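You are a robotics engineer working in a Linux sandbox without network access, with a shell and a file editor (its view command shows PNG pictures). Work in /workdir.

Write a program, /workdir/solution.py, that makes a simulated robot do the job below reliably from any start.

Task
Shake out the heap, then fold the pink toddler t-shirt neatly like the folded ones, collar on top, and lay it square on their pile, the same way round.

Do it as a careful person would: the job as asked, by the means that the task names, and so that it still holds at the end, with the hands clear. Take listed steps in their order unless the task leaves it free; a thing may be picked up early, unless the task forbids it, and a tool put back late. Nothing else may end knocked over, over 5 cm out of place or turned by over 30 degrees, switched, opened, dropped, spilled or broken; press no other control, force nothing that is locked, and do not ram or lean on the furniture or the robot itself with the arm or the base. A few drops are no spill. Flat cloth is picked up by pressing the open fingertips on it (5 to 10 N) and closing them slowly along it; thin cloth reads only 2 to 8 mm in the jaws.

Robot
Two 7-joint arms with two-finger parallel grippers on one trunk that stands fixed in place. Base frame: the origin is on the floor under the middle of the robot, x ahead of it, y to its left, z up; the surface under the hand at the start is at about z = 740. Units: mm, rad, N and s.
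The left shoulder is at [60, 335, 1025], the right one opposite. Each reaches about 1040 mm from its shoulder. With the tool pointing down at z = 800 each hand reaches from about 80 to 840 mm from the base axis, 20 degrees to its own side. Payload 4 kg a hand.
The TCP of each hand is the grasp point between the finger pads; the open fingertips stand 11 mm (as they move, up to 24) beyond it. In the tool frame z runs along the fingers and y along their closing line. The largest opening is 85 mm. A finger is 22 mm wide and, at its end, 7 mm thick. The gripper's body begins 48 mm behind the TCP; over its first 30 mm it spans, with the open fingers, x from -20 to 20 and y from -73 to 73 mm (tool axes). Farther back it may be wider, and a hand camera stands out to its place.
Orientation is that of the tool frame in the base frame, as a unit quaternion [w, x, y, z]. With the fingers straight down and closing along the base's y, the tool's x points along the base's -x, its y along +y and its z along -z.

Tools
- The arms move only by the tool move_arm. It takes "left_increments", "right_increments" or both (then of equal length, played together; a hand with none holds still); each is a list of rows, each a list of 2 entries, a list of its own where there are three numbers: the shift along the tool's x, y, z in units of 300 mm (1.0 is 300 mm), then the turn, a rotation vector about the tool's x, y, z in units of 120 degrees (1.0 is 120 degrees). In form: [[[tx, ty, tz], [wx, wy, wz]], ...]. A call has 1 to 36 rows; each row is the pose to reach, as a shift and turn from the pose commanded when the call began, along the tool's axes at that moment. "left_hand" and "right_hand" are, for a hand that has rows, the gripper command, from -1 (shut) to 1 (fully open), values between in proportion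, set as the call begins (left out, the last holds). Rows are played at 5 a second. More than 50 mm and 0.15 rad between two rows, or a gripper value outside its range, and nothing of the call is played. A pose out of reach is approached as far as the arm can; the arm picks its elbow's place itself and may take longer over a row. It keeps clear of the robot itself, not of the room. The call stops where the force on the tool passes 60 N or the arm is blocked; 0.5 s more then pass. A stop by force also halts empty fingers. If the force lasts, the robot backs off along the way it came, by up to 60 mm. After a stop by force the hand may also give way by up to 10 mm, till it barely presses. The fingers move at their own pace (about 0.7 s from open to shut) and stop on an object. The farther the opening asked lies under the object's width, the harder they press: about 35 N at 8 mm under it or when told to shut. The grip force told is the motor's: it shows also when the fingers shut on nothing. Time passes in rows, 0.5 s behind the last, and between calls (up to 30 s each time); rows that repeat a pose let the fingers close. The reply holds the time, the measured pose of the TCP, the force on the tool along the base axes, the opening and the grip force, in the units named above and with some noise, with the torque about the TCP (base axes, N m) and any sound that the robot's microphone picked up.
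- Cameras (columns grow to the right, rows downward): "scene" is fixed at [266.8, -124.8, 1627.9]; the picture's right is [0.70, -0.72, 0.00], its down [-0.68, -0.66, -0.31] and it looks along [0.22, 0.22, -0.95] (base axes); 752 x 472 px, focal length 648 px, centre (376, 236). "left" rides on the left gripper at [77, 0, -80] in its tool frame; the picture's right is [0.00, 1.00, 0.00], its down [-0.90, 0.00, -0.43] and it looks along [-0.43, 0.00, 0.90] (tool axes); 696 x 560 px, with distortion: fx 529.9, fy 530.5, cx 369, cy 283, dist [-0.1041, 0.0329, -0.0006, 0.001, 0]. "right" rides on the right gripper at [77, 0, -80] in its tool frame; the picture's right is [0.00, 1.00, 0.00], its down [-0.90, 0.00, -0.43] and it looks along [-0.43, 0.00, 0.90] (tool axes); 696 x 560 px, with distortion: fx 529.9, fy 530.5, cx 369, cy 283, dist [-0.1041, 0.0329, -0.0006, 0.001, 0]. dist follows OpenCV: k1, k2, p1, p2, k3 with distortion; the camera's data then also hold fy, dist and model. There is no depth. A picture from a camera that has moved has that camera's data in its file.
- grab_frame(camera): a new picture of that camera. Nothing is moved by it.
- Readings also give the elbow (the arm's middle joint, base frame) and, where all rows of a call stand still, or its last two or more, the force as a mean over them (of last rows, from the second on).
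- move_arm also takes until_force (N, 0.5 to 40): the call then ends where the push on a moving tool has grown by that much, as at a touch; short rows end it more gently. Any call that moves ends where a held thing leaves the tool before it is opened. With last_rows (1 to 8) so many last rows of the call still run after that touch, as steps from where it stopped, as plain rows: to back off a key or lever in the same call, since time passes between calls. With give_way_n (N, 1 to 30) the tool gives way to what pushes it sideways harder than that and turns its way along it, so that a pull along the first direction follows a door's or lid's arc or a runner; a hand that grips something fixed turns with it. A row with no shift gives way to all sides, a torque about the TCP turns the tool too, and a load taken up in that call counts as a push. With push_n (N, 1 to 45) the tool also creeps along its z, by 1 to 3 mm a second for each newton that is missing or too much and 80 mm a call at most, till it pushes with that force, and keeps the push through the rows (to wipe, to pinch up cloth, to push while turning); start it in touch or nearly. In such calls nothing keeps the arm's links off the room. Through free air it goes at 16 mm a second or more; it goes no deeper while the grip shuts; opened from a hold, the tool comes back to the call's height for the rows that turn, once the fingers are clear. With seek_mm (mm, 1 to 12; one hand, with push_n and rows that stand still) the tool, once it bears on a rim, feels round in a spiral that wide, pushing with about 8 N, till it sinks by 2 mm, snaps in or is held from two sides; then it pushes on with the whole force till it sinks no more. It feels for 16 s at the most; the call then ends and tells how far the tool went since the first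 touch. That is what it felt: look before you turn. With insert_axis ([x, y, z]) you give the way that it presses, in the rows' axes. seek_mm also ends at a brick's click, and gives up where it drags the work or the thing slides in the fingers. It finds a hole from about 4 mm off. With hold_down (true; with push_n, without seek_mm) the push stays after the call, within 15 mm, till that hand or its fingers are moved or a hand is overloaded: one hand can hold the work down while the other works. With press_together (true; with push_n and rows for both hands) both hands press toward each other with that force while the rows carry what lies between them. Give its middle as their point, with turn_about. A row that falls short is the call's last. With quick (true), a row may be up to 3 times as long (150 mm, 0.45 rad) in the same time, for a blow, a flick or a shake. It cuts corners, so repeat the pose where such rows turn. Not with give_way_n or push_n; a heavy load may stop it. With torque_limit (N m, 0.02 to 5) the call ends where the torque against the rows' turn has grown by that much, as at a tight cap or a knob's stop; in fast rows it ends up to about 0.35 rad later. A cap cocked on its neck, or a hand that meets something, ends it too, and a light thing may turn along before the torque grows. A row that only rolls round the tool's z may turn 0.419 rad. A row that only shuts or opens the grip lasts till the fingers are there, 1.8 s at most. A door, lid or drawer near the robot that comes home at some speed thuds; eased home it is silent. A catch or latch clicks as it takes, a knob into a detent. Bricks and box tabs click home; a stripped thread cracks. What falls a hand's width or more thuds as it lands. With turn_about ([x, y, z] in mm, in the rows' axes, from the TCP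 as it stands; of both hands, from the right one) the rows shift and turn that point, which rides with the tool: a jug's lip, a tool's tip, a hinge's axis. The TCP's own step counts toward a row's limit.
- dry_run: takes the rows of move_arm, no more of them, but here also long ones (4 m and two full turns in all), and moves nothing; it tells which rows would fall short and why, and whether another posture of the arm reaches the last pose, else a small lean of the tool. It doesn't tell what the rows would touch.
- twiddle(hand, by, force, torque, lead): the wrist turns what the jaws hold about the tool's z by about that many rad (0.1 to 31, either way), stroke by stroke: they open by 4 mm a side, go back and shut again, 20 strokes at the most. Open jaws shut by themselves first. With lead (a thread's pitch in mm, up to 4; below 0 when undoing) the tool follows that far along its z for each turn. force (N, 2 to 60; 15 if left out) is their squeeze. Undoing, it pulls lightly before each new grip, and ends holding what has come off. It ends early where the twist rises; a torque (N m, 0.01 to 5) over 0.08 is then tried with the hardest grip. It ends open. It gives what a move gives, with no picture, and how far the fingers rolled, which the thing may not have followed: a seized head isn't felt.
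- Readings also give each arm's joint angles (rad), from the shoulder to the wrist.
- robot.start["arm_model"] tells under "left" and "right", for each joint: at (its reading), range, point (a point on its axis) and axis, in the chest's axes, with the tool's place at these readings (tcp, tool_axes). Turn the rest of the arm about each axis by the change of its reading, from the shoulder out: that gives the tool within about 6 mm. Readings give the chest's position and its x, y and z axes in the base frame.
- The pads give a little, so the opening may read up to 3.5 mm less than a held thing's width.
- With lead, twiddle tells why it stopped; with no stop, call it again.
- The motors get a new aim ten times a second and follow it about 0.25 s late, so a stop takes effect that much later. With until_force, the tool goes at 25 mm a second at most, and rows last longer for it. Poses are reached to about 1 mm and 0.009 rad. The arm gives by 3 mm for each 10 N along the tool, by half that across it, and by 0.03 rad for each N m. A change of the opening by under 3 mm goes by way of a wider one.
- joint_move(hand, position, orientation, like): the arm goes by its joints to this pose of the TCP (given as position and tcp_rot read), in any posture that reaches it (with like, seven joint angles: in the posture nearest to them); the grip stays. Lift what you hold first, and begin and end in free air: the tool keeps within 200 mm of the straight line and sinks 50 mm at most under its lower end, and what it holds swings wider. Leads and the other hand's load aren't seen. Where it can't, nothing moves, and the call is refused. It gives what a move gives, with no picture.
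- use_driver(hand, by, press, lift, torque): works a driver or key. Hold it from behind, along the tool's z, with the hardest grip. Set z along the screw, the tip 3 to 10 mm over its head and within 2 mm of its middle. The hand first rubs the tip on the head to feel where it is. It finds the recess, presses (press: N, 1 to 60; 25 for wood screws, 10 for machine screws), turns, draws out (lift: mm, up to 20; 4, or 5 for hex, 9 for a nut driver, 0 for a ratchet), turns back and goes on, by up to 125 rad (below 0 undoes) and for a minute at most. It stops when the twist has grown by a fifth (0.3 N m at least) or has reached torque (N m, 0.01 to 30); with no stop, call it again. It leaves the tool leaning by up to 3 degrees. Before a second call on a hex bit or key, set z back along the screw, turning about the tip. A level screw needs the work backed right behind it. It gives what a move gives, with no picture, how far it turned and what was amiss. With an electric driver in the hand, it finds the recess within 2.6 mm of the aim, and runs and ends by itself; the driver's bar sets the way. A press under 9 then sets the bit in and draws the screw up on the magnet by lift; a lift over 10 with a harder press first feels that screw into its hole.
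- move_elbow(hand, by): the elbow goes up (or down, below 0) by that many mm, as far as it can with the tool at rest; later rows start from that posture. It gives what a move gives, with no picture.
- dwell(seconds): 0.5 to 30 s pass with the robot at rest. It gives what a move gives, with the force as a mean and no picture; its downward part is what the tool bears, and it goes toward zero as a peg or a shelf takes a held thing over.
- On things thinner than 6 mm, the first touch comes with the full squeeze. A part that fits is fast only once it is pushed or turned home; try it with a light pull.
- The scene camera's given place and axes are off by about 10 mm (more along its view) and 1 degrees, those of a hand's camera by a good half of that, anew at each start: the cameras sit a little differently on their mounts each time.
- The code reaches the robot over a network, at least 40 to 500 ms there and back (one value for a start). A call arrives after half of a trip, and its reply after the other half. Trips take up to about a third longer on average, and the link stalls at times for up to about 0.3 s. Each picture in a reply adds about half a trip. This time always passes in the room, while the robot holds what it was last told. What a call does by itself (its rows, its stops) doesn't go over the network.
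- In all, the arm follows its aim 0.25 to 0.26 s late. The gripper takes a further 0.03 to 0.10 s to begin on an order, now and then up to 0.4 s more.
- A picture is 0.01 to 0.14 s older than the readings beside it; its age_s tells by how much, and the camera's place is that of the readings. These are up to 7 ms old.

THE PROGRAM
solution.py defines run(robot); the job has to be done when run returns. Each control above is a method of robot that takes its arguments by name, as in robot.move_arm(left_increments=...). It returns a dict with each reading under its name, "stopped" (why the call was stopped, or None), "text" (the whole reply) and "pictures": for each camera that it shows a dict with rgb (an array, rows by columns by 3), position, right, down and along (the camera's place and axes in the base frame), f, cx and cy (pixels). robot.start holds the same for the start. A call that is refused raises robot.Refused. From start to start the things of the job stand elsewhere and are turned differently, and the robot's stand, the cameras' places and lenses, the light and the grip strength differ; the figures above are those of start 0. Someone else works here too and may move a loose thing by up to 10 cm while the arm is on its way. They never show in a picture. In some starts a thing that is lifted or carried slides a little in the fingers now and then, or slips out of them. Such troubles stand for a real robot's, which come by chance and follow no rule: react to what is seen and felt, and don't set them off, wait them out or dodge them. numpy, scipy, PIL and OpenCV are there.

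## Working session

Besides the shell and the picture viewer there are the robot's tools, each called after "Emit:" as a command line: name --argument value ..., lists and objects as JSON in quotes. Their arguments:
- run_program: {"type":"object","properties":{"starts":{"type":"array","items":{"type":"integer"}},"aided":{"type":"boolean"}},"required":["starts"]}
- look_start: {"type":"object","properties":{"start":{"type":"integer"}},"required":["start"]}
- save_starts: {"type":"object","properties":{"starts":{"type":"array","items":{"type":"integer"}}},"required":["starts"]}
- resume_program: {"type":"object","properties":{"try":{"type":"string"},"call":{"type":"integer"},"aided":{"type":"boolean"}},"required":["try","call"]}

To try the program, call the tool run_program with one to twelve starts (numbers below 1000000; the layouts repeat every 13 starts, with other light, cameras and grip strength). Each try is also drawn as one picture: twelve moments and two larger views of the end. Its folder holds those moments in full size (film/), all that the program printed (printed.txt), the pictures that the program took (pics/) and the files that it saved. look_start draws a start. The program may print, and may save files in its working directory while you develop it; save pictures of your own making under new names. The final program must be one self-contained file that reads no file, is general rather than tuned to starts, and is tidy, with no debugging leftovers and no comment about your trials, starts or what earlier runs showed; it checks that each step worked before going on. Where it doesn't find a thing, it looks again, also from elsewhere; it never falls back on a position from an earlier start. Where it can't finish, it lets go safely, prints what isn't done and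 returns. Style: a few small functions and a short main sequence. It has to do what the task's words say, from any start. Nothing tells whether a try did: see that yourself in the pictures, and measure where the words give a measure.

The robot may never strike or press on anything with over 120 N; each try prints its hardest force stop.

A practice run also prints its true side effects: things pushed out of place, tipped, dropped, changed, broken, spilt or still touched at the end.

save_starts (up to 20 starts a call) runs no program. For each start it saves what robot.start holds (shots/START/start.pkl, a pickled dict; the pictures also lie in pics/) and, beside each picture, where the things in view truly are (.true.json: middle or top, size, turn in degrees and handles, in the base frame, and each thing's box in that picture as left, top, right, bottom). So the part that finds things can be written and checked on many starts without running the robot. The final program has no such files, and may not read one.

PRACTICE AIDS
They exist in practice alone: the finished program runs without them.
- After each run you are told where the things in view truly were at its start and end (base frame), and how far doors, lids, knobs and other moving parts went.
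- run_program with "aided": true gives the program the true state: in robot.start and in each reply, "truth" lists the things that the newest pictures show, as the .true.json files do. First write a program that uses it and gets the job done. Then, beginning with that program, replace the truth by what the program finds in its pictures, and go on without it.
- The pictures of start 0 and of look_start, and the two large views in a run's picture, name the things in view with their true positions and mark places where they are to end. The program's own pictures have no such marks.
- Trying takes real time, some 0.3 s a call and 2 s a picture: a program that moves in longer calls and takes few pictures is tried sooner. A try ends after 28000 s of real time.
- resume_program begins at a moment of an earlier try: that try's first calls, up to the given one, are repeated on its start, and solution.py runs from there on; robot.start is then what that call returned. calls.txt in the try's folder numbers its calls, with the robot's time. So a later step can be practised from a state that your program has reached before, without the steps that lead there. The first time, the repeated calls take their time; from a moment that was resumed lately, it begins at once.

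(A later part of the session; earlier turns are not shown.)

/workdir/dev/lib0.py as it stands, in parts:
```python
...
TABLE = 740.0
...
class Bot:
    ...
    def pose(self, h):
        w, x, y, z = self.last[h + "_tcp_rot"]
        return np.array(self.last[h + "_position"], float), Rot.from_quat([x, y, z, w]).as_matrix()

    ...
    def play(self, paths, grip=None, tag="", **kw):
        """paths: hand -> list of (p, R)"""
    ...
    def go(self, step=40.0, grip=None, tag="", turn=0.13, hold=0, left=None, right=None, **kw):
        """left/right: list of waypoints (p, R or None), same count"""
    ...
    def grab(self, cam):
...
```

View /workdir/tmp/a.png

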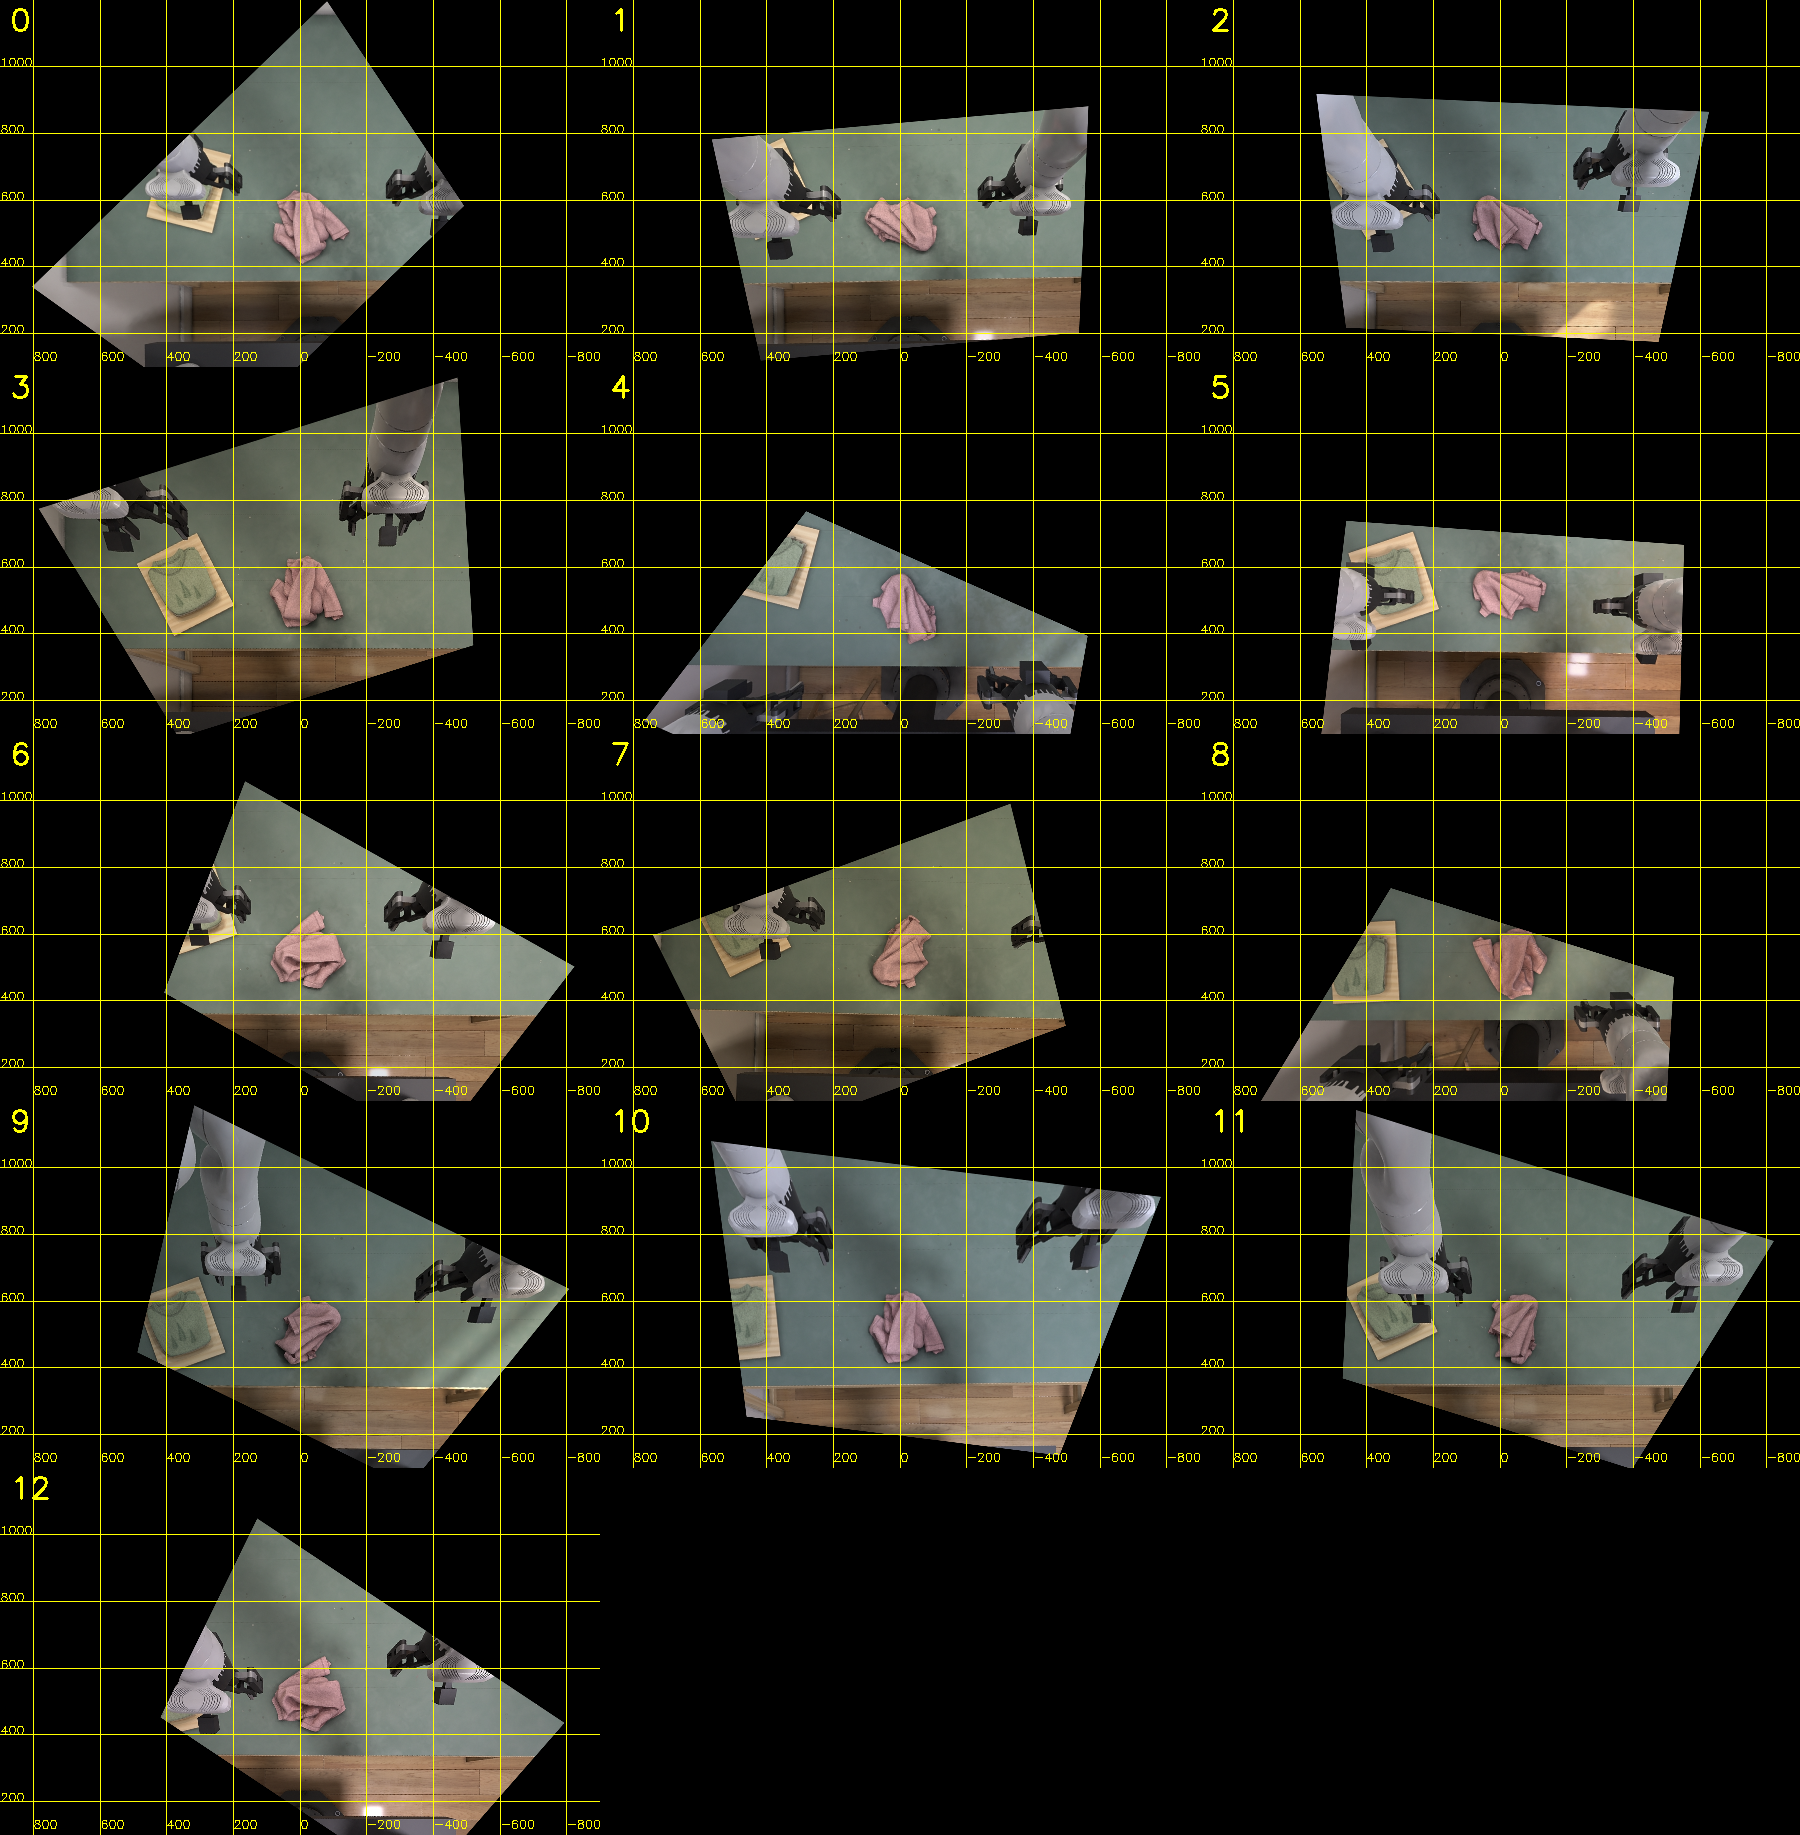

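```bash
cd /workdir; cat > dev/kin.py <<'EOF'
import pickle, numpy as np
from scipy.spatial.transform import Rotation as Rot
from scipy.optimize import least_squares
DOWN = np.diag([-1.0, 1.0, -1.0])
def Rz(d): return Rot.from_euler("z", d, degrees=True).as_matrix()
def Ry(d): return Rot.from_euler("y", d, degrees=True).as_matrix()
def Rx(d): return Rot.from_euler("x", d, degrees=True).as_matrix()
def down(yaw): return Rz(yaw) @ DOWN
def model(s=3):
    return pickle.load(open(f'/workdir/shots/{s}/start.pkl','rb'))['arm_model']
def rod(a,t):
    K=np.array([[0,-a[2],a[1]],[a[2],0,-a[0]],[-a[1],a[0],0]]); return np.eye(3)+np.sin(t)*K+(1-np.cos(t))*K@K
def fk(m,q):
    R=np.eye(3); t=np.array([0,0,1024.8]); pts=[]; axs=[]
    for i in range(7):
        p=np.array(m['point'][i]); a=np.array(m['axis'][i]); a=a/np.linalg.norm(a)
        pts.append(R@p+t); axs.append(R@a)
        Q=rod(a,q[i]-m['at'][i])
        t=t+R@(p-Q@p); R=R@Q
    return R@np.array(m['tcp'])+t, R@np.array(m['tool_axes']).T, np.array(pts), np.array(axs)
def ik(m,q,p,R,it=60):
    q=np.array(q,float); lo,hi=np.array(m['range']).T
    for _ in range(it):
        P,Q,pts,axs=fk(m,q)
        e=np.r_[(p-P)/300,Rot.from_matrix(R@Q.T).as_rotvec()]
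        if np.abs(e).max()<1e-3: break
        J=np.vstack([np.cross(axs,P-pts).T/300,axs.T])
        w=np.ones(7)
        for _ in range(3):
            Jw=J*w
            dq=w*(Jw.T@np.linalg.solve(Jw@Jw.T+1e-3*np.eye(6),e))
            bad=((q+dq>hi)|(q+dq<lo))&(w>0)
            if not bad.any(): break
            w[bad]=0
        q=np.clip(q+dq*min(1,0.2/np.abs(dq).max()),lo,hi)
    P,Q,pts,axs=fk(m,q)
    return q,np.linalg.norm(p-P),np.linalg.norm(Rot.from_matrix(R@Q.T).as_rotvec()),pts
def follow(m,ways,q=None,verbose=True):
    q=np.array(m['at']) if q is None else q
    for p,R in ways:
        p=np.array(p,float); P,Q,_,_=fk(m,q); rv=Rot.from_matrix(Q.T@R).as_rotvec()
        n=int(max(np.linalg.norm(p-P)/40,np.linalg.norm(rv)/.13))+1; worst=0; ey=-1e9; zmax=0
        for k in range(1,n+1):
            q,e,a,pts=ik(m,q,P+(p-P)*k/n,Q@Rot.from_rotvec(rv*k/n).as_matrix()); worst=max(worst,e+300*a); ey=max(ey,np.abs(pts[:,1]).max()); zmax=max(zmax,pts[:,2].max())
        if verbose: print(np.round(p),'err %.0f worst %.0f'%(e+300*a,worst),np.round(q,2),'elbow',np.round(pts[3]),'wrist',np.round(pts[5]),'ymax %.0f zmax %.0f'%(ey,zmax))
    return q
EOF
cd dev; python3 - <<'EOF'
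from kin import *
M=model()
print('right')
follow(M['right'],[([500,-100,900],down(-90)),([500,-100,765],down(-90)),([550,-50,1000],down(-90)),([550,-50,1300],Rx(70)@down(-90)),([550,-50,1350],Rx(80)@down(-90))])
print('right yaw -180')
follow(M['right'],[([500,-100,900],down(-90)),([500,-100,765],down(-179)),([550,-50,1000],down(-179)),([600,-50,1250],Ry(-50)@down(-179)),([600,-50,1350],Ry(-70)@down(-179)),([500,-50,1250],Ry(-25)@down(-179)),([400,-50,1250],Ry(-25)@down(-179))])
print('right yaw 0')
follow(M['right'],[([500,-100,765],down(0)),([550,-50,1000],down(0)),([600,-50,1250],Ry(-50)@down(0)),([600,-50,1350],Ry(-70)@down(0)),([500,-50,1150],down(0)),([500,-50,1050],Ry(25)@down(0))])
print('left')
follow(M['left'],[([500,0,900],down(90)),([500,-200,765],down(90)),([700,-200,765],down(90)),([380,-200,765],down(90)),([550,-50,1000],down(90)),([550,-50,1300],Rx(-70)@down(90)),([550,150,1300],Rx(-70)@down(90))])
EOF
```

```text
right
[ 500. -100.  900.] err 0 worst 0 [ 0.24  0.62 -0.38  1.54  0.26  1.03  0.88] elbow [ 296. -278. 1369.] wrist [ 500. -100. 1210.] ymax 371 zmax 1391
[ 500. -100.  765.] err 0 worst 0 [ 0.29  0.82 -0.31  1.66  0.35  0.71  0.8 ] elbow [ 356. -248. 1312.] wrist [ 500. -100. 1074.] ymax 335 zmax 1358
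[ 550.  -50. 1000.] err 0 worst 0 [ 0.33  0.68 -0.39  1.07  0.24  1.43  0.9 ] elbow [ 311. -249. 1353.] wrist [ 550.  -50. 1309.] ymax 335 zmax 1354
[ 550.  -50. 1300.] err 0 worst 0 [-0.48  0.56 -0.88  1.12 -0.77  1.32  1.41] elbow [ 252. -438. 1384.] wrist [ 550. -341. 1406.] ymax 438 zmax 1413
[ 550.  -50. 1350.] err 0 worst 0 [-0.53  0.58 -0.95  1.13 -0.9   1.29  1.45] elbow [ 252. -452. 1379.] wrist [ 550. -355. 1404.] ymax 452 zmax 1405
right yaw -180
[ 500. -100.  900.] err 0 worst 0 [ 0.24  0.62 -0.38  1.54  0.26  1.03  0.88] elbow [ 296. -278. 1369.] wrist [ 500. -100. 1210.] ymax 371 zmax 1391
[ 500. -100.  765.] err 0 worst 1 [ 0.52  0.79  0.06  1.67 -0.07  0.68 -0.41] elbow [ 324. -187. 1320.] wrist [ 500. -100. 1075.] ymax 335 zmax 1367
[ 550.  -50. 1000.] err 0 worst 0 [ 0.56  0.65  0.08  1.09 -0.05  1.41 -0.47] elbow [ 278. -200. 1360.] wrist [ 550.  -50. 1309.] ymax 335 zmax 1362
[ 600.  -50. 1250.] err 0 worst 0 [ 0.93  0.23  0.26  1.29  0.56  0.98 -0.85] elbow [ 124. -253. 1434.] wrist [ 363.  -50. 1449.] ymax 334 zmax 1449
[ 600.  -50. 1350.] err 0 worst 0 [ 1.1   0.14  0.32  1.39  1.02  0.87 -1.17] elbow [  93. -278. 1441.] wrist [ 309.  -50. 1456.] ymax 333 zmax 1456
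[ 500.  -50. 1250.] err 0 worst 0 [ 0.89  0.29  0.25  0.96  0.19  1.56 -0.61] elbow [ 141. -240. 1428.] wrist [ 369.  -50. 1531.] ymax 333 zmax 1531
[ 400.  -50. 1250.] err 0 worst 0 [ 1.08  0.11  0.19  1.18  0.32  1.57 -0.83] elbow [  87. -291. 1443.] wrist [ 269.  -50. 1531.] ymax 333 zmax 1531
right yaw 0
[ 500. -100.  765.] err 0 worst 0 [ 0.12  0.9  -0.61  1.66  0.67  0.8   2.12] elbow [ 385. -298. 1290.] wrist [ 500. -100. 1075.] ymax 374 zmax 1386
[ 550.  -50. 1000.] err 0 worst 0 [ 0.19  0.75 -0.74  1.07  0.48  1.48  2.32] elbow [ 341. -284. 1335.] wrist [ 550.  -50. 1309.] ymax 335 zmax 1335
[ 600.  -50. 1250.] err 0 worst 0 [ 0.29  0.3  -0.65  1.27  0.91  1.13  2.08] elbow [ 176. -302. 1428.] wrist [ 363.  -50. 1449.] ymax 335 zmax 1449
[ 600.  -50. 1350.] err 0 worst 0 [ 0.37  0.19 -0.6   1.36  1.22  1.01  1.87] elbow [ 132. -309. 1439.] wrist [ 309.  -50. 1456.] ymax 335 zmax 1456
[ 500.  -50. 1150.] err 0 worst 0 [ 0.29  0.62 -0.72  0.78  0.41  1.85  2.35] elbow [ 292. -269. 1370.] wrist [ 500.  -50. 1460.] ymax 335 zmax 1504
[ 500.  -50. 1050.] err 8 worst 8 [ 0.36  0.87 -0.34  0.63  0.01  2.02  2.52] elbow [ 362. -224. 1298.] wrist [ 625.  -54. 1329.] ymax 335 zmax 1433
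left
[500.   0. 900.] err 0 worst 0 [ 0.55  0.7  -0.17  1.33  0.12  1.12  0.84] elbow [ 294.  194. 1347.] wrist [ 500.    0. 1209.] ymax 351 zmax 1412
[ 500. -200.  765.] err 0 worst 0 [ 0.84  1.2  -0.13  0.7   0.13  1.24  0.64] elbow [ 327.   42. 1176.] wrist [ 500. -200. 1075.] ymax 334 zmax 1330
[ 700. -200.  765.] err 96 worst 96 [ 0.75  1.51  1.99  0.08 -1.99  1.5   0.9 ] elbow [ 378.   55. 1044.] wrist [ 625. -138. 1068.] ymax 334 zmax 1142
[ 380. -200.  765.] err 0 worst 0 [ 1.49  1.69  2.03  1.17 -1.88  1.94  1.16] elbow [108. -84. 968.] wrist [ 380. -200. 1074.] ymax 333 zmax 1074
[ 550.  -50. 1000.] err 0 worst 0 [ 1.04  1.2   1.87  0.8  -1.49  2.04  1.41] elbow [ 271.   -3. 1172.] wrist [ 550.  -50. 1309.] ymax 333 zmax 1309
[ 550.  -50. 1300.] err 0 worst 0 [ 0.81  0.73  1.45  1.14 -2.04  2.01  1.46] elbow [ 264.  131. 1334.] wrist [ 550.  241. 1406.] ymax 334 zmax 1413
[ 550.  150. 1300.] err 0 worst 0 [ 0.14  0.5   0.68  1.11 -1.52  2.02  1.69] elbow [ 266.  308. 1391.] wrist [ 550.  441. 1406.] ymax 441 zmax 1406
```

```bash
cd /workdir; cat >> dev/lib0.py <<'EOF'


def pink(r):
    return [t for t in r["truth"] if "pink" in t["name"]][0]

def ext(w):
    s = -0.094 + w / 114.3
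    return 24 - 57.15 * (0.9956 - np.sqrt(1 - s * s))

def pinch(b, spots, opening=40, push=6):
    """spots: hand -> (x, y, yaw)"""
    z = TABLE + ext(opening)
    b.go(grip={h: opening for h in spots}, tag="to", step=45,
         **{h: [([x, y, 850], down(yaw)), ([x, y, z + 6], None)] for h, (x, y, yaw) in spots.items()})
    b.go(tag="press", hold=3, push_n=push, **{h: [(None, None)] for h in spots})
    b.go(tag="shut", grip={h: 0 for h in spots}, push_n=push, **{h: [(None, None)] for h in spots})

def shake(b, hands, d, n=3, rep=1):
    paths = {}
    for h in hands:
        p, R = b.pose(h)
        paths[h] = ([(p + np.array(d), R)] * rep + [(p, R)] * rep) * n + [(p, R)]
    b.play(paths, tag="shake", quick=True)

def side_look(b):
    return b.grab("left")
EOF
cat > dev/e2.py <<'EOF'

def run(robot):
    b = Bot(robot)
    sh = pink(robot.start)
    c = np.array(sh["centre"])
    oc = np.array(sh["own_corners"])
    if abs(c[0] - 500) < 1:      # sleeve
        g = oc[3]; d = oc[3] - np.array([560, -60, 741])
    elif abs(c[0] - 528) < 1:    # collar
        g = np.array(sh["neck"]); d = g - c
    else:
        g = oc[1]; d = g - c
    d[2] = 0; d /= np.linalg.norm(d)
    g = g - 15 * d
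    yaw = np.degrees(np.arctan2(d[1], d[0])) % 180 - 180
    print("grasp", g, yaw)
    # left camera looks from the side
    RL = Rz(-55) @ Ry(-62) @ down(0)
    b.go(left=[([450, 380, 1080], down(0)), ([330, 400, 1130], RL)], right=[([g[0], g[1], 950], down(yaw))], tag="over")
    b.grab("right")
    pinch(b, {"right": (g[0], g[1], yaw)})
    b.grab("right")
    b.go(right=[([g[0], g[1], 950], None), ([600, -80, 1300], Rx(70) @ down(-90))], tag="lift", step=48)
    b.grab("left")
    shake(b, ["right"], [0, 0, -110], 3)
    b.grab("left")
    b.grab("scene")
    b.go(right=[([560, 120, 1230], Rx(55) @ down(-90)), ([560, -100, 960], Rx(20) @ down(-90)), ([560, -330, 790], down(-90))], tag="lay", step=48)
    b.grab("scene")
    b.go(left=[([450, 200, 1100], down(0)), ([440, 0, 1130], down(0))], tag="look", step=48)
    b.grab("left")
    print(b.last["text"])
EOF
cat dev/lib0.py dev/e2.py > solution.py; cd dev; python3 - <<'EOF'
from kin import *
M=model()
RL = Rz(-55) @ Ry(-62) @ down(0)
follow(M['left'],[([450, 380, 1080], down(0)), ([330, 400, 1130], RL),([450, 200, 1100], down(0)), ([440, 0, 1130], down(0))])
RL = Rz(-55) @ Ry(-105) @ down(179)
follow(M['left'],[([450, 300, 1080], down(90)),([450, 300, 1080], down(150)), ([450, 350, 1130], RL)])
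RL = Rx(-62) @ down(-90)
follow(M['left'],[([450, 300, 1080], down(0)), ([450, 350, 1130], Rz(-50)@Ry(-62)@down(0))])
follow(M['left'],[([450, 300, 1080], down(60)), ([520, 330, 1130], Rz(-50)@Ry(-85)@down(90))])
follow(M['left'],[([450, 300, 1080], down(60)), ([450, 300, 1130], Rz(-40)@Ry(-85)@down(90))])
EOF
```

```text
[ 450.  380. 1080.] err 0 worst 0 [-0.82  0.32 -0.94  1.5   0.26  1.45  3.01] elbow [ 141.  428. 1426.] wrist [ 450.  380. 1390.] ymax 428 zmax 1430
[ 330.  400. 1130.] err 0 worst 0 [-1.37  1.66 -2.87  2.01  0.86  1.63  3.05] elbow [128. 744. 988.] wrist [ 173.  624. 1275.] ymax 750 zmax 1420
[ 450.  200. 1100.] err 0 worst 0 [-0.48  0.7  -1.62  1.39  0.71  1.74  2.13] elbow [ 289.  464. 1351.] wrist [ 450.  200. 1409.] ymax 746 zmax 1411
[ 440.    0. 1130.] err 0 worst 0 [ 0.22  0.75 -1.36  0.94  0.78  1.89  1.94] elbow [ 338.  279. 1337.] wrist [ 440.    0. 1439.] ymax 437 zmax 1439
[ 450.  300. 1080.] err 0 worst 0 [-0.14  0.21 -0.26  1.53  0.05  1.42  1.44] elbow [ 143.  347. 1437.] wrist [ 450.  300. 1390.] ymax 358 zmax 1437
[ 450.  300. 1080.] err 0 worst 0 [-0.03  0.2  -0.13  1.53  0.03  1.42  0.42] elbow [ 142.  338. 1438.] wrist [ 450.  300. 1390.] ymax 347 zmax 1438
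[ 450.  350. 1130.] err 0 worst 0 [-0.77  0.67  0.15  2.21 -1.38  1.98  2.91] elbow [ 244.  518. 1353.] wrist [ 278.  595. 1050.] ymax 595 zmax 1446
[ 450.  300. 1080.] err 0 worst 0 [-0.37  0.24 -0.56  1.52  0.13  1.42  2.94] elbow [ 147.  370. 1435.] wrist [ 450.  300. 1389.] ymax 370 zmax 1435
[ 450.  350. 1130.] err 0 worst 0 [-1.28  1.54 -2.54  2.    1.11  1.32  3.05] elbow [ 165.  737. 1040.] wrist [ 274.  560. 1275.] ymax 737 zmax 1439
[ 450.  300. 1080.] err 0 worst 0 [-0.21  0.21 -0.36  1.52  0.07  1.42  1.94] elbow [ 144.  354. 1437.] wrist [ 450.  300. 1390.] ymax 359 zmax 1437
[ 520.  330. 1130.] err 0 worst 0 [-1.56  1.25 -1.7   2.08 -0.21  0.34  3.03] elbow [  52.  727. 1164.] wrist [ 322.  566. 1157.] ymax 727 zmax 1446
[ 450.  300. 1080.] err 0 worst 0 [-0.21  0.21 -0.36  1.52  0.07  1.42  1.94] elbow [ 144.  354. 1437.] wrist [ 450.  300. 1390.] ymax 359 zmax 1437
[ 450.  300. 1130.] err 0 worst 0 [ 1.36 -1.21  1.22  2.49 -0.4  -0.05  3.05] elbow [ -13.  714. 1180.] wrist [ 214.  498. 1157.] ymax 714 zmax 1446
```

```bash
cd /workdir; cat > dev/e2.py <<'EOF'

def run(robot):
    b = Bot(robot)
    sh = pink(robot.start)
    c = np.array(sh["centre"])
    oc = np.array(sh["own_corners"])
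    if abs(c[0] - 500) < 1:      # sleeve
        g = oc[3]; d = oc[3] - np.array([560, -60, 741])
    elif abs(c[0] - 528) < 1:    # collar
        g = np.array(sh["neck"]); d = g - c
    else:
        g = oc[1]; d = g - c
    d[2] = 0; d /= np.linalg.norm(d)
    g = g - 15 * d
    yaw = np.degrees(np.arctan2(d[1], d[0])) % 180
    print("grasp", g, yaw)
    RR = Rz(-20) @ Rx(95) @ down(-90)
    b.go(right=[([520, -350, 1080], down(-90)), ([480, -430, 1130], RR)], left=[([g[0], g[1], 950], down(yaw))], tag="over")
    b.grab("left")
    pinch(b, {"left": (g[0], g[1], yaw)})
    b.grab("left")
    b.go(left=[([g[0], g[1], 950], None), ([620, 0, 1300], Rx(-70) @ down(90))], tag="lift", step=48)
    b.grab("right")
    shake(b, ["left"], [0, 0, -110], 3)
    b.grab("right")
    b.go(left=[([560, -220, 1230], Rx(-55) @ down(90)), ([560, -40, 960], Rx(-20) @ down(90)), ([560, 180, 810], down(90))],
         right=[([500, -480, 1150], Rx(50) @ down(-90))], tag="lay", step=48)
    b.grab("scene")
    b.go(right=[([500, -300, 1200], Ry(-25) @ down(-179)), ([500, -130, 1230], Ry(-25) @ down(-179))], tag="look", step=48)
    b.grab("right")
    print(b.last["text"])
EOF
cat dev/lib0.py dev/e2.py > solution.py; cd dev; python3 - <<'EOF'
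from kin import *
M=model()
RR = Rz(-20) @ Rx(95) @ down(-90)
follow(M['right'],[([520, -350, 1080], down(-90)), ([480, -430, 1130], RR),([500, -480, 1150], Rx(50) @ down(-90)),([500, -300, 1200], Ry(-25) @ down(-179)), ([500, -130, 1230], Ry(-25) @ down(-179))])
follow(M['left'],[([450, -100, 950], down(20)),([450, -100, 765], down(20)),([450, -100, 950], down(20)), ([620, 0, 1300], Rx(-70) @ down(90)),([560, -220, 1230], Rx(-55) @ down(90)), ([560, -40, 960], Rx(-20) @ down(90)), ([560, 180, 810], down(90))])
EOF
```

```text
[ 520. -350. 1080.] err 0 worst 0 [-0.34  0.4  -0.46  1.29  0.17  1.49  1.47] elbow [ 209. -389. 1414.] wrist [ 520. -350. 1390.] ymax 389 zmax 1414
[ 480. -430. 1130.] err 0 worst 0 [-1.28  0.86 -0.65  1.63 -0.98  1.64  2.26] elbow [ 145. -636. 1301.] wrist [ 374. -720. 1103.] ymax 720 zmax 1416
[ 500. -480. 1150.] err 0 worst 0 [-0.93  0.76 -0.54  0.85 -0.45  2.    1.9 ] elbow [ 226. -563. 1333.] wrist [ 500. -717. 1349.] ymax 745 zmax 1349
[ 500. -300. 1200.] err 0 worst 0 [-0.58  0.02 -0.68  1.45  0.05  1.25 -0.09] elbow [  59. -337. 1446.] wrist [ 369. -300. 1481.] ymax 697 zmax 1481
[ 500. -130. 1230.] err 0 worst 0 [-0.07  0.23 -0.88  1.18  0.48  1.49 -0.72] elbow [ 152. -344. 1435.] wrist [ 369. -130. 1511.] ymax 351 zmax 1511
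[ 450. -100.  950.] err 0 worst 0 [ 0.62  0.77 -0.45  1.1   0.32  1.34  1.76] elbow [ 299.  167. 1330.] wrist [ 450. -100. 1259.] ymax 347 zmax 1412
[ 450. -100.  765.] err 0 worst 0 [ 0.63  0.98 -0.39  1.32  0.4   0.92  1.68] elbow [ 343.  129. 1262.] wrist [ 450. -100. 1074.] ymax 334 zmax 1321
[ 450. -100.  950.] err 0 worst 0 [ 0.62  0.77 -0.46  1.1   0.32  1.34  1.76] elbow [ 299.  167. 1330.] wrist [ 450. -100. 1259.] ymax 334 zmax 1330
[ 620.    0. 1300.] err 0 worst 0 [-0.19  0.72 -0.73  0.78 -0.7   1.35  1.28] elbow [ 328.  389. 1344.] wrist [ 620.  291. 1406.] ymax 389 zmax 1406
[ 560. -220. 1230.] err 0 worst 0 [ 0.37  0.75 -0.51  0.65 -0.4   1.18  0.95] elbow [ 327.  232. 1335.] wrist [ 560.   34. 1407.] ymax 369 zmax 1408
[560. -40. 960.] err 0 worst 0 [ 0.33  0.71 -0.31  1.2  -0.11  1.08  1.07] elbow [ 321.  248. 1344.] wrist [ 560.   66. 1251.] ymax 335 zmax 1394
[560. 180. 810.] err 0 worst 0 [ 0.21  0.76 -0.13  1.55  0.12  0.84  1.18] elbow [ 345.  274. 1329.] wrist [ 560.  180. 1120.] ymax 335 zmax 1346
```

Emit:
run_program --starts '[3,6,9]' --aided true

```text
start 3: the program ran to its end; ended at 28 s after 14 calls; force stops 0; side effects: tee is still touched; picture: runs/004_start3/film.png
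truly, at the start (base frame, mm): pink toddler t-shirt middle [500.0, -21.0, 759.0], its own corners (two of the hem, then the upper outer ends) [[483.0, -15.0, 741.0], [554.0, 57.0, 749.0], [513.0, 17.0, 750.0], [445.0, -105.0, 741.0]], the middle of its top edge [618.0, -11.0, 742.0], 32% lying open; folded toddler t-shirt middle [537.0, 327.0, 776.0], turned -62.0 degrees; folded toddler t-shirt middle [541.0, 337.0, 756.0], turned -64.0 degrees; shirt board middle [539.0, 334.0, 743.0], turned -63.0 degrees
truly, at the end (base frame, mm): pink toddler t-shirt middle [560.0, 62.0, 762.0], its own corners (two of the hem, then the upper outer ends) [[590.0, 16.0, 754.0], [493.0, -80.0, 742.0], [575.0, -23.0, 741.0], [560.0, 169.0, 785.0]], the middle of its top edge [579.0, 92.0, 764.0], 30% lying open; folded toddler t-shirt middle [537.0, 327.0, 776.0], turned -62.0 degrees; folded toddler t-shirt middle [541.0, 337.0, 756.0], turned -64.0 degrees; shirt board middle [539.0, 334.0, 743.0], turned -63.0 degrees
, -21.0, 934.0], [626.0, 5.0, 923.0], [622.0, -32.0, 1298.0]], 'lies_open': 0.12, 'neck': [663.0, -25.0, 1095.0]}
#11 lay t=23.1 real=112 stop=None | l [561.3, 181.6, 810.5] F[-0.7, -1.0, -0.7] w5.0 g23 | r [500.0, -478.9, 1150.1] F[0.6, -0.3, -0.1] w85.5 g0
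     {'centre': [561.0, 62.0, 762.0], 'corners': [[487.0, -81.0, 749.0], [590.0, -72.0, 750.0], [580.0, 208.0, 768.0], [545.0, 204.0, 788.0]], 'top_z': 804.0, 'own_corners': [[590.0, 16.0, 754.0], [493.0, -80.0, 742.0], [575.0, -23.0, 741.0], [561.0, 169.0, 785.0]], 'lies_open': 0.3, 'neck': [579.0, 92.0, 764.0]}
#12 grab scene real=114
     {'centre': [561.0, 62.0, 762.0], 'corners': [[487.0, -81.0, 749.0], [590.0, -72.0, 750.0], [580.0, 209.0, 768.0], [545.0, 204.0, 788.0]], 'top_z': 804.0, 'own_corners': [[590.0, 16.0, 754.0], [493.0, -80.0, 742.0], [575.0, -23.0, 741.0], [561.0, 169.0, 785.0]], 'lies_open': 0.3, 'neck': [579.0, 92.0, 764.0]}
#13 look t=27.4 real=137 stop=None | l [561.1, 181.5, 810.2] F[-0.4, 0.2, 0.1] w5.0 g22 | r [499.5, -129.7, 1229.2] F[0.3, -0.4, -0.2] w85.5 g0
     {'centre': [561.0, 62.0, 762.0], 'corners': [[487.0, -81.0, 749.0], [590.0, -72.0, 750.0], [580.0, 208.0, 768.0], [545.0, 204.0, 788.0]], 'top_z': 804.0, 'own_corners': [[590.0, 16.0, 754.0], [493.0, -80.0, 742.0], [575.0, -23.0, 741.0], [561.0, 169.0, 785.0]], 'lies_open': 0.3, 'neck': [579.0, 92.0, 764.0]}
#14 grab right real=139
     {'centre': [560.0, 62.0, 762.0], 'corners': [[487.0, -81.0, 749.0], [590.0, -72.0, 750.0], [580.0, 208.0, 768.0], [545.0, 204.0, 788.0]], 'top_z': 804.0, 'own_corners': [[590.0, 16.0, 754.0], [493.0, -80.0, 742.0], [575.0, -23.0, 741.0], [560.0, 169.0, 785.0]], 'lies_open': 0.3, 'neck': [579.0, 92.0, 764.0]}
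time: 27.4
left_position: [561.1, 181.5, 810.2]
left_tcp_rot: [0.001, 0.708, -0.706, 0.002]
left_force: [-0.4, 0.2, 0.1]
left_moment: [-0.01, -0.02, -0.04]
left_gripper_width: 5.0
left_gripper_force: 22.5
left_joint angles: [0.178, 0.768, -0.175, 1.545, 0.159, 0.84, 1.155]
left_elbow: [348.1, 285.8, 1326.2]
right_position: [499.5, -129.7, 1229.2]
right_tcp_rot: [0.005, 0.976, 0.01, 0.217]
right_force: [0.3, -0.4, -0.2]
right_moment: [0.02, 0.04, 0.02]
right_gripper_width: 85.5
right_gripper_force: 0.0
right_joint angles: [-0.058, 0.23, -0.871, 1.183, 0.482, 1.484, -0.716]
right_elbow: [148.4, -343.3, 1438.0]
right joints allow a turn about the tool's z of: [2.443, -4.189]
chest position: [-0.1, -0.2, 1024.9]
chest axes: [[1.0, 0.0, 0.0], [0.0, 1.0, 0.0001], [0.0, -0.0001, 1.0]]

start 6: the program ran to its end; ended at 32 s after 14 calls; force stops 0; side effects: tee is still touched; picture: runs/004_start6/film.png
truly, at the start (base frame, mm): pink toddler t-shirt middle [528.0, -38.0, 759.0], its own corners (two of the hem, then the upper outer ends) [[528.0, -57.0, 741.0], [436.0, -12.0, 749.0], [488.0, -38.0, 750.0], [625.0, -64.0, 741.0]], the middle of its top edge [480.0, 70.0, 742.0], 32% lying open; folded toddler t-shirt middle [660.0, 306.0, 776.0], turned -70.0 degrees; folded toddler t-shirt middle [666.0, 318.0, 756.0], turned -73.0 degrees; shirt board middle [663.0, 313.0, 743.0], turned -71.0 degrees
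truly, at the end (base frame, mm): pink toddler t-shirt middle [566.0, 43.0, 757.0], its own corners (two of the hem, then the upper outer ends) [[643.0, -121.0, 742.0], [553.0, -107.0, 741.0], [510.0, 18.0, 741.0], [531.0, 21.0, 741.0]], the middle of its top edge [562.0, 195.0, 790.0], 40% lying open; folded toddler t-shirt middle [660.0, 306.0, 776.0], turned -70.0 degrees; folded toddler t-shirt middle [666.0, 318.0, 756.0], turned -73.0 degrees; shirt board middle [663.0, 313.0, 743.0], turned -71.0 degrees
 1046.0], [578.0, -38.0, 1157.0], [597.0, -17.0, 1145.0]], 'lies_open': 0.12, 'neck': [621.0, -13.0, 1275.0]}
#11 lay t=26.6 real=125 stop=None | l [561.6, 180.6, 808.5] F[1.2, 0.2, 0.3] w3.6 g37 | r [499.6, -479.8, 1150.3] F[0.4, -0.2, -0.2] w85.3 g0
     {'centre': [566.0, 43.0, 757.0], 'corners': [[492.0, -95.0, 754.0], [643.0, -121.0, 742.0], [563.0, 197.0, 772.0], [539.0, 193.0, 749.0]], 'top_z': 806.0, 'own_corners': [[643.0, -121.0, 742.0], [553.0, -107.0, 741.0], [510.0, 17.0, 741.0], [531.0, 20.0, 741.0]], 'lies_open': 0.39, 'neck': [562.0, 196.0, 789.0]}
#12 grab scene real=128
     {'centre': [566.0, 43.0, 757.0], 'corners': [[492.0, -94.0, 754.0], [643.0, -121.0, 742.0], [563.0, 197.0, 773.0], [540.0, 193.0, 749.0]], 'top_z': 806.0, 'own_corners': [[643.0, -121.0, 742.0], [553.0, -107.0, 741.0], [510.0, 18.0, 741.0], [531.0, 21.0, 741.0]], 'lies_open': 0.39, 'neck': [562.0, 196.0, 790.0]}
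#13 look t=31.7 real=152 stop=None | l [561.8, 180.3, 808.9] F[0.3, 0.2, -0.1] w3.6 g37 | r [501.2, -130.2, 1228.7] F[0.7, -0.6, 0.4] w85.3 g0
     {'centre': [566.0, 43.0, 757.0], 'corners': [[493.0, -94.0, 753.0], [643.0, -121.0, 742.0], [563.0, 196.0, 773.0], [540.0, 193.0, 750.0]], 'top_z': 806.0, 'own_corners': [[643.0, -121.0, 742.0], [553.0, -107.0, 741.0], [510.0, 18.0, 741.0], [531.0, 21.0, 741.0]], 'lies_open': 0.4, 'neck': [562.0, 196.0, 790.0]}
#14 grab right real=155
     {'centre': [566.0, 43.0, 757.0], 'corners': [[493.0, -94.0, 753.0], [643.0, -121.0, 742.0], [563.0, 196.0, 773.0], [540.0, 193.0, 750.0]], 'top_z': 806.0, 'own_corners': [[643.0, -121.0, 742.0], [553.0, -107.0, 741.0], [510.0, 18.0, 741.0], [531.0, 21.0, 741.0]], 'lies_open': 0.4, 'neck': [562.0, 195.0, 790.0]}
time: 31.7
left_position: [561.8, 180.3, 808.9]
left_tcp_rot: [0.001, 0.708, -0.706, 0.002]
left_force: [0.3, 0.2, -0.1]
left_moment: [0.01, 0.02, 0.06]
left_gripper_width: 3.6
left_gripper_force: 36.6
left_joint angles: [0.291, 0.759, 0.01, 1.548, -0.016, 0.831, 1.295]
left_elbow: [336.9, 252.6, 1329.0]
right_position: [501.2, -130.2, 1228.7]
right_tcp_rot: [0.004, 0.976, 0.009, 0.217]
right_force: [0.7, -0.6, 0.4]
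right_moment: [0.0, 0.0, -0.01]
right_gripper_width: 85.3
right_gripper_force: 0.1
right_joint angles: [-0.161, 0.274, -1.052, 1.182, 0.562, 1.51, -0.768]
right_elbow: [164.6, -354.7, 1429.2]
right joints allow a turn about the tool's z of: [2.443, -4.189]
chest position: [0.1, 0.1, 1024.8]
chest axes: [[1.0, 0.0001, 0.0], [-0.0001, 1.0, 0.0], [0.0, 0.0, 1.0]]

start 9: the program ran to its end; ended at 32 s after 14 calls; force stops 0; side effects: tee is still touched; picture: runs/004_start9/film.png
truly, at the start (base frame, mm): pink toddler t-shirt middle [506.0, -22.0, 761.0], its own corners (two of the hem, then the upper outer ends) [[552.0, 50.0, 743.0], [476.0, 66.0, 743.0], [430.0, 5.0, 741.0], [581.0, -51.0, 741.0]], the middle of its top edge [455.0, -33.0, 741.0], 25% lying open; folded toddler t-shirt middle [524.0, 349.0, 776.0], turned -69.0 degrees; folded toddler t-shirt middle [531.0, 361.0, 756.0], turned -71.0 degrees; shirt board middle [528.0, 356.0, 743.0], turned -70.0 degrees
truly, at the end (base frame, mm): pink toddler t-shirt middle [568.0, -7.0, 758.0], its own corners (two of the hem, then the upper outer ends) [[568.0, 55.0, 741.0], [571.0, 189.0, 779.0], [503.0, -39.0, 741.0], [642.0, -177.0, 745.0]], the middle of its top edge [527.0, -107.0, 747.0], 42% lying open; folded toddler t-shirt middle [524.0, 349.0, 776.0], turned -69.0 degrees; folded toddler t-shirt middle [531.0, 361.0, 756.0], turned -71.0 degrees; shirt board middle [528.0, 356.0, 743.0], turned -70.0 degrees
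 [561.0, -10.0, 1078.0], [682.0, -61.0, 962.0]], 'lies_open': 0.15, 'neck': [573.0, -50.0, 1011.0]}
#11 lay t=26.0 real=120 stop=None | l [566.4, 182.7, 810.1] F[0.8, 0.6, 0.5] w3.6 g21 | r [498.8, -480.5, 1150.2] F[0.3, 0.0, -0.1] w85.4 g0
     {'centre': [568.0, -7.0, 758.0], 'corners': [[495.0, -123.0, 749.0], [653.0, -178.0, 743.0], [572.0, 198.0, 783.0], [566.0, 201.0, 784.0]], 'top_z': 802.0, 'own_corners': [[568.0, 55.0, 741.0], [571.0, 190.0, 779.0], [503.0, -39.0, 741.0], [642.0, -177.0, 745.0]], 'lies_open': 0.42, 'neck': [527.0, -107.0, 747.0]}
#12 grab scene real=124
     {'centre': [568.0, -7.0, 758.0], 'corners': [[495.0, -123.0, 749.0], [653.0, -178.0, 743.0], [572.0, 198.0, 783.0], [565.0, 201.0, 784.0]], 'top_z': 803.0, 'own_corners': [[568.0, 55.0, 741.0], [571.0, 190.0, 779.0], [503.0, -39.0, 741.0], [642.0, -177.0, 745.0]], 'lies_open': 0.42, 'neck': [527.0, -107.0, 747.0]}
#13 look t=31.7 real=172 stop=None | l [566.2, 181.8, 810.3] F[-0.3, -0.2, 0.3] w3.6 g22 | r [500.5, -129.4, 1229.5] F[0.1, -0.1, -0.7] w85.4 g0
     {'centre': [568.0, -7.0, 758.0], 'corners': [[495.0, -123.0, 749.0], [653.0, -178.0, 743.0], [572.0, 197.0, 784.0], [565.0, 200.0, 784.0]], 'top_z': 803.0, 'own_corners': [[568.0, 55.0, 741.0], [571.0, 189.0, 779.0], [503.0, -39.0, 741.0], [642.0, -177.0, 745.0]], 'lies_open': 0.42, 'neck': [527.0, -107.0, 747.0]}
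#14 grab right real=177
     {'centre': [568.0, -7.0, 758.0], 'corners': [[495.0, -123.0, 749.0], [653.0, -178.0, 743.0], [572.0, 197.0, 783.0], [565.0, 200.0, 784.0]], 'top_z': 803.0, 'own_corners': [[568.0, 55.0, 741.0], [571.0, 189.0, 779.0], [503.0, -39.0, 741.0], [642.0, -177.0, 745.0]], 'lies_open': 0.42, 'neck': [527.0, -107.0, 747.0]}
time: 31.7
left_position: [566.2, 181.8, 810.3]
left_tcp_rot: [0.002, -0.705, 0.709, 0.001]
left_force: [-0.3, -0.2, 0.3]
left_moment: [0.02, -0.04, 0.03]
left_gripper_width: 3.6
left_gripper_force: 22.0
left_joint angles: [0.213, 0.771, -0.122, 1.525, 0.119, 0.85, 1.199]
left_elbow: [347.8, 277.7, 1326.3]
right_position: [500.5, -129.4, 1229.5]
right_tcp_rot: [0.002, 0.976, 0.008, 0.216]
right_force: [0.1, -0.1, -0.7]
right_moment: [-0.01, 0.0, 0.01]
right_gripper_width: 85.4
right_gripper_force: 0.2
right_joint angles: [-0.105, 0.248, -0.948, 1.178, 0.51, 1.494, -0.737]
right_elbow: [156.3, -346.4, 1433.7]
right joints allow a turn about the tool's z of: [2.443, -4.189]
chest position: [-0.1, -0.1, 1024.7]
chest axes: [[1.0, 0.0, 0.0], [0.0, 1.0, 0.0], [0.0, 0.0, 1.0]]
```

```bash
cd /workdir; ls runs
```

```text
002_start3
003_start3
004_start3
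004_start6
004_start9
```

```bash
cd /workdir; cat > dev/mont.py <<'EOF'
import sys,glob,cv2,numpy as np,os
def mont(files,cols,w,out):
    ims=[]
    for f in files:
        im=cv2.imread(f); h=int(w*0.8)
        s=min(w/im.shape[1],h/im.shape[0]); im=cv2.resize(im,None,fx=s,fy=s,interpolation=cv2.INTER_AREA)
        c=np.zeros((h,w,3),'u1'); c[:im.shape[0],:im.shape[1]]=im[:h,:w]
        p=f.split('/'); cv2.putText(c,p[1].replace('start','s')+' '+p[-1][:-4],(4,14),0,.45,(0,255,255),1)
        ims.append(c)
    while len(ims)%cols: ims.append(ims[0]*0)
    cv2.imwrite(out,np.vstack([np.hstack(ims[i:i+cols]) for i in range(0,len(ims),cols)]))
if __name__=='__main__':
    mont(sys.argv[3:],int(sys.argv[1]),int(sys.argv[2]),'tmp/a.png')
EOF
python3 dev/mont.py 6 330 $(ls runs/004_start*/pics/*.png | grep -v /000_); grep '^#' runs/004_start3/printed.txt | cut -c1-110;  grep -A1 'lift\|shake' runs/004_start*/printed.txt | grep -o "'own.*"
```

```text
#1 over t=5.8 real=4 stop=None | l [459.8, -100.1, 949.6] F[-0.2, 0.4, -0.1] w84.8 g0 | r [479.4, -430.2, 1130
#2 grab left real=6
#3 to t=7.7 real=9 stop=None | l [457.6, -99.1, 767.6] F[-0.3, 0.3, -0.5] w40.1 g0 | r [479.3, -430.6, 1129.4]
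#4 press t=9.1 real=16 stop=None | l [458.3, -100.2, 764.2] F[-1.6, -0.7, 5.5] w41.1 g1 | r [479.2, -430.6, 11
#5 shut t=10.7 real=26 stop=None | l [458.9, -100.7, 766.5] F[0.5, -1.1, 7.0] w5.8 g14 | r [479.2, -430.6, 112
#6 grab left real=28
#7 lift t=15.1 real=56 stop=None | l [624.3, -2.8, 1295.1] F[-0.8, -0.9, -0.1] w5.0 g23 | r [479.4, -430.6, 11
#8 grab right real=59
#9 shake t=18.3 real=80 stop=None | l [622.9, -3.3, 1295.0] F[0.6, 0.8, -0.5] w5.0 g23 | r [479.3, -430.6, 112
#10 grab right real=81
#11 lay t=23.1 real=112 stop=None | l [561.3, 181.6, 810.5] F[-0.7, -1.0, -0.7] w5.0 g23 | r [500.0, -478.9, 1
#12 grab scene real=114
#13 look t=27.4 real=137 stop=None | l [561.1, 181.5, 810.2] F[-0.4, 0.2, 0.1] w5.0 g22 | r [499.5, -129.7, 12
#14 grab right real=139
'own_corners': [[658.0, -24.0, 1069.0], [561.0, -13.0, 935.0], [642.0, 1.0, 925.0], [624.0, -31.0, 1298.0]], 'lies_open': 0.13, 'neck': [675.0, -27.0, 1099.0]}
'own_corners': [[649.0, -11.0, 1069.0], [557.0, -20.0, 934.0], [627.0, 6.0, 923.0], [622.0, -32.0, 1298.0]], 'lies_open': 0.13, 'neck': [664.0, -26.0, 1095.0]}
'own_corners': [[680.0, -117.0, 1063.0], [624.0, -47.0, 1047.0], [586.0, -42.0, 1157.0], [609.0, -17.0, 1143.0]], 'lies_open': 0.13, 'neck': [622.0, -12.0, 1274.0]}
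'own_corners': [[664.0, -110.0, 1045.0], [617.0, -37.0, 1046.0], [577.0, -38.0, 1157.0], [597.0, -19.0, 1144.0]], 'lies_open': 0.12, 'neck': [621.0, -13.0, 1275.0]}
'own_corners': [[607.0, 6.0, 1117.0], [625.0, -24.0, 1278.0], [570.0, -15.0, 1078.0], [701.0, -72.0, 968.0]], 'lies_open': 0.15, 'neck': [582.0, -55.0, 1011.0]}
'own_corners': [[602.0, 3.0, 1118.0], [623.0, -26.0, 1279.0], [568.0, -11.0, 1077.0], [686.0, -58.0, 963.0]], 'lies_open': 0.14, 'neck': [580.0, -50.0, 1011.0]}
```

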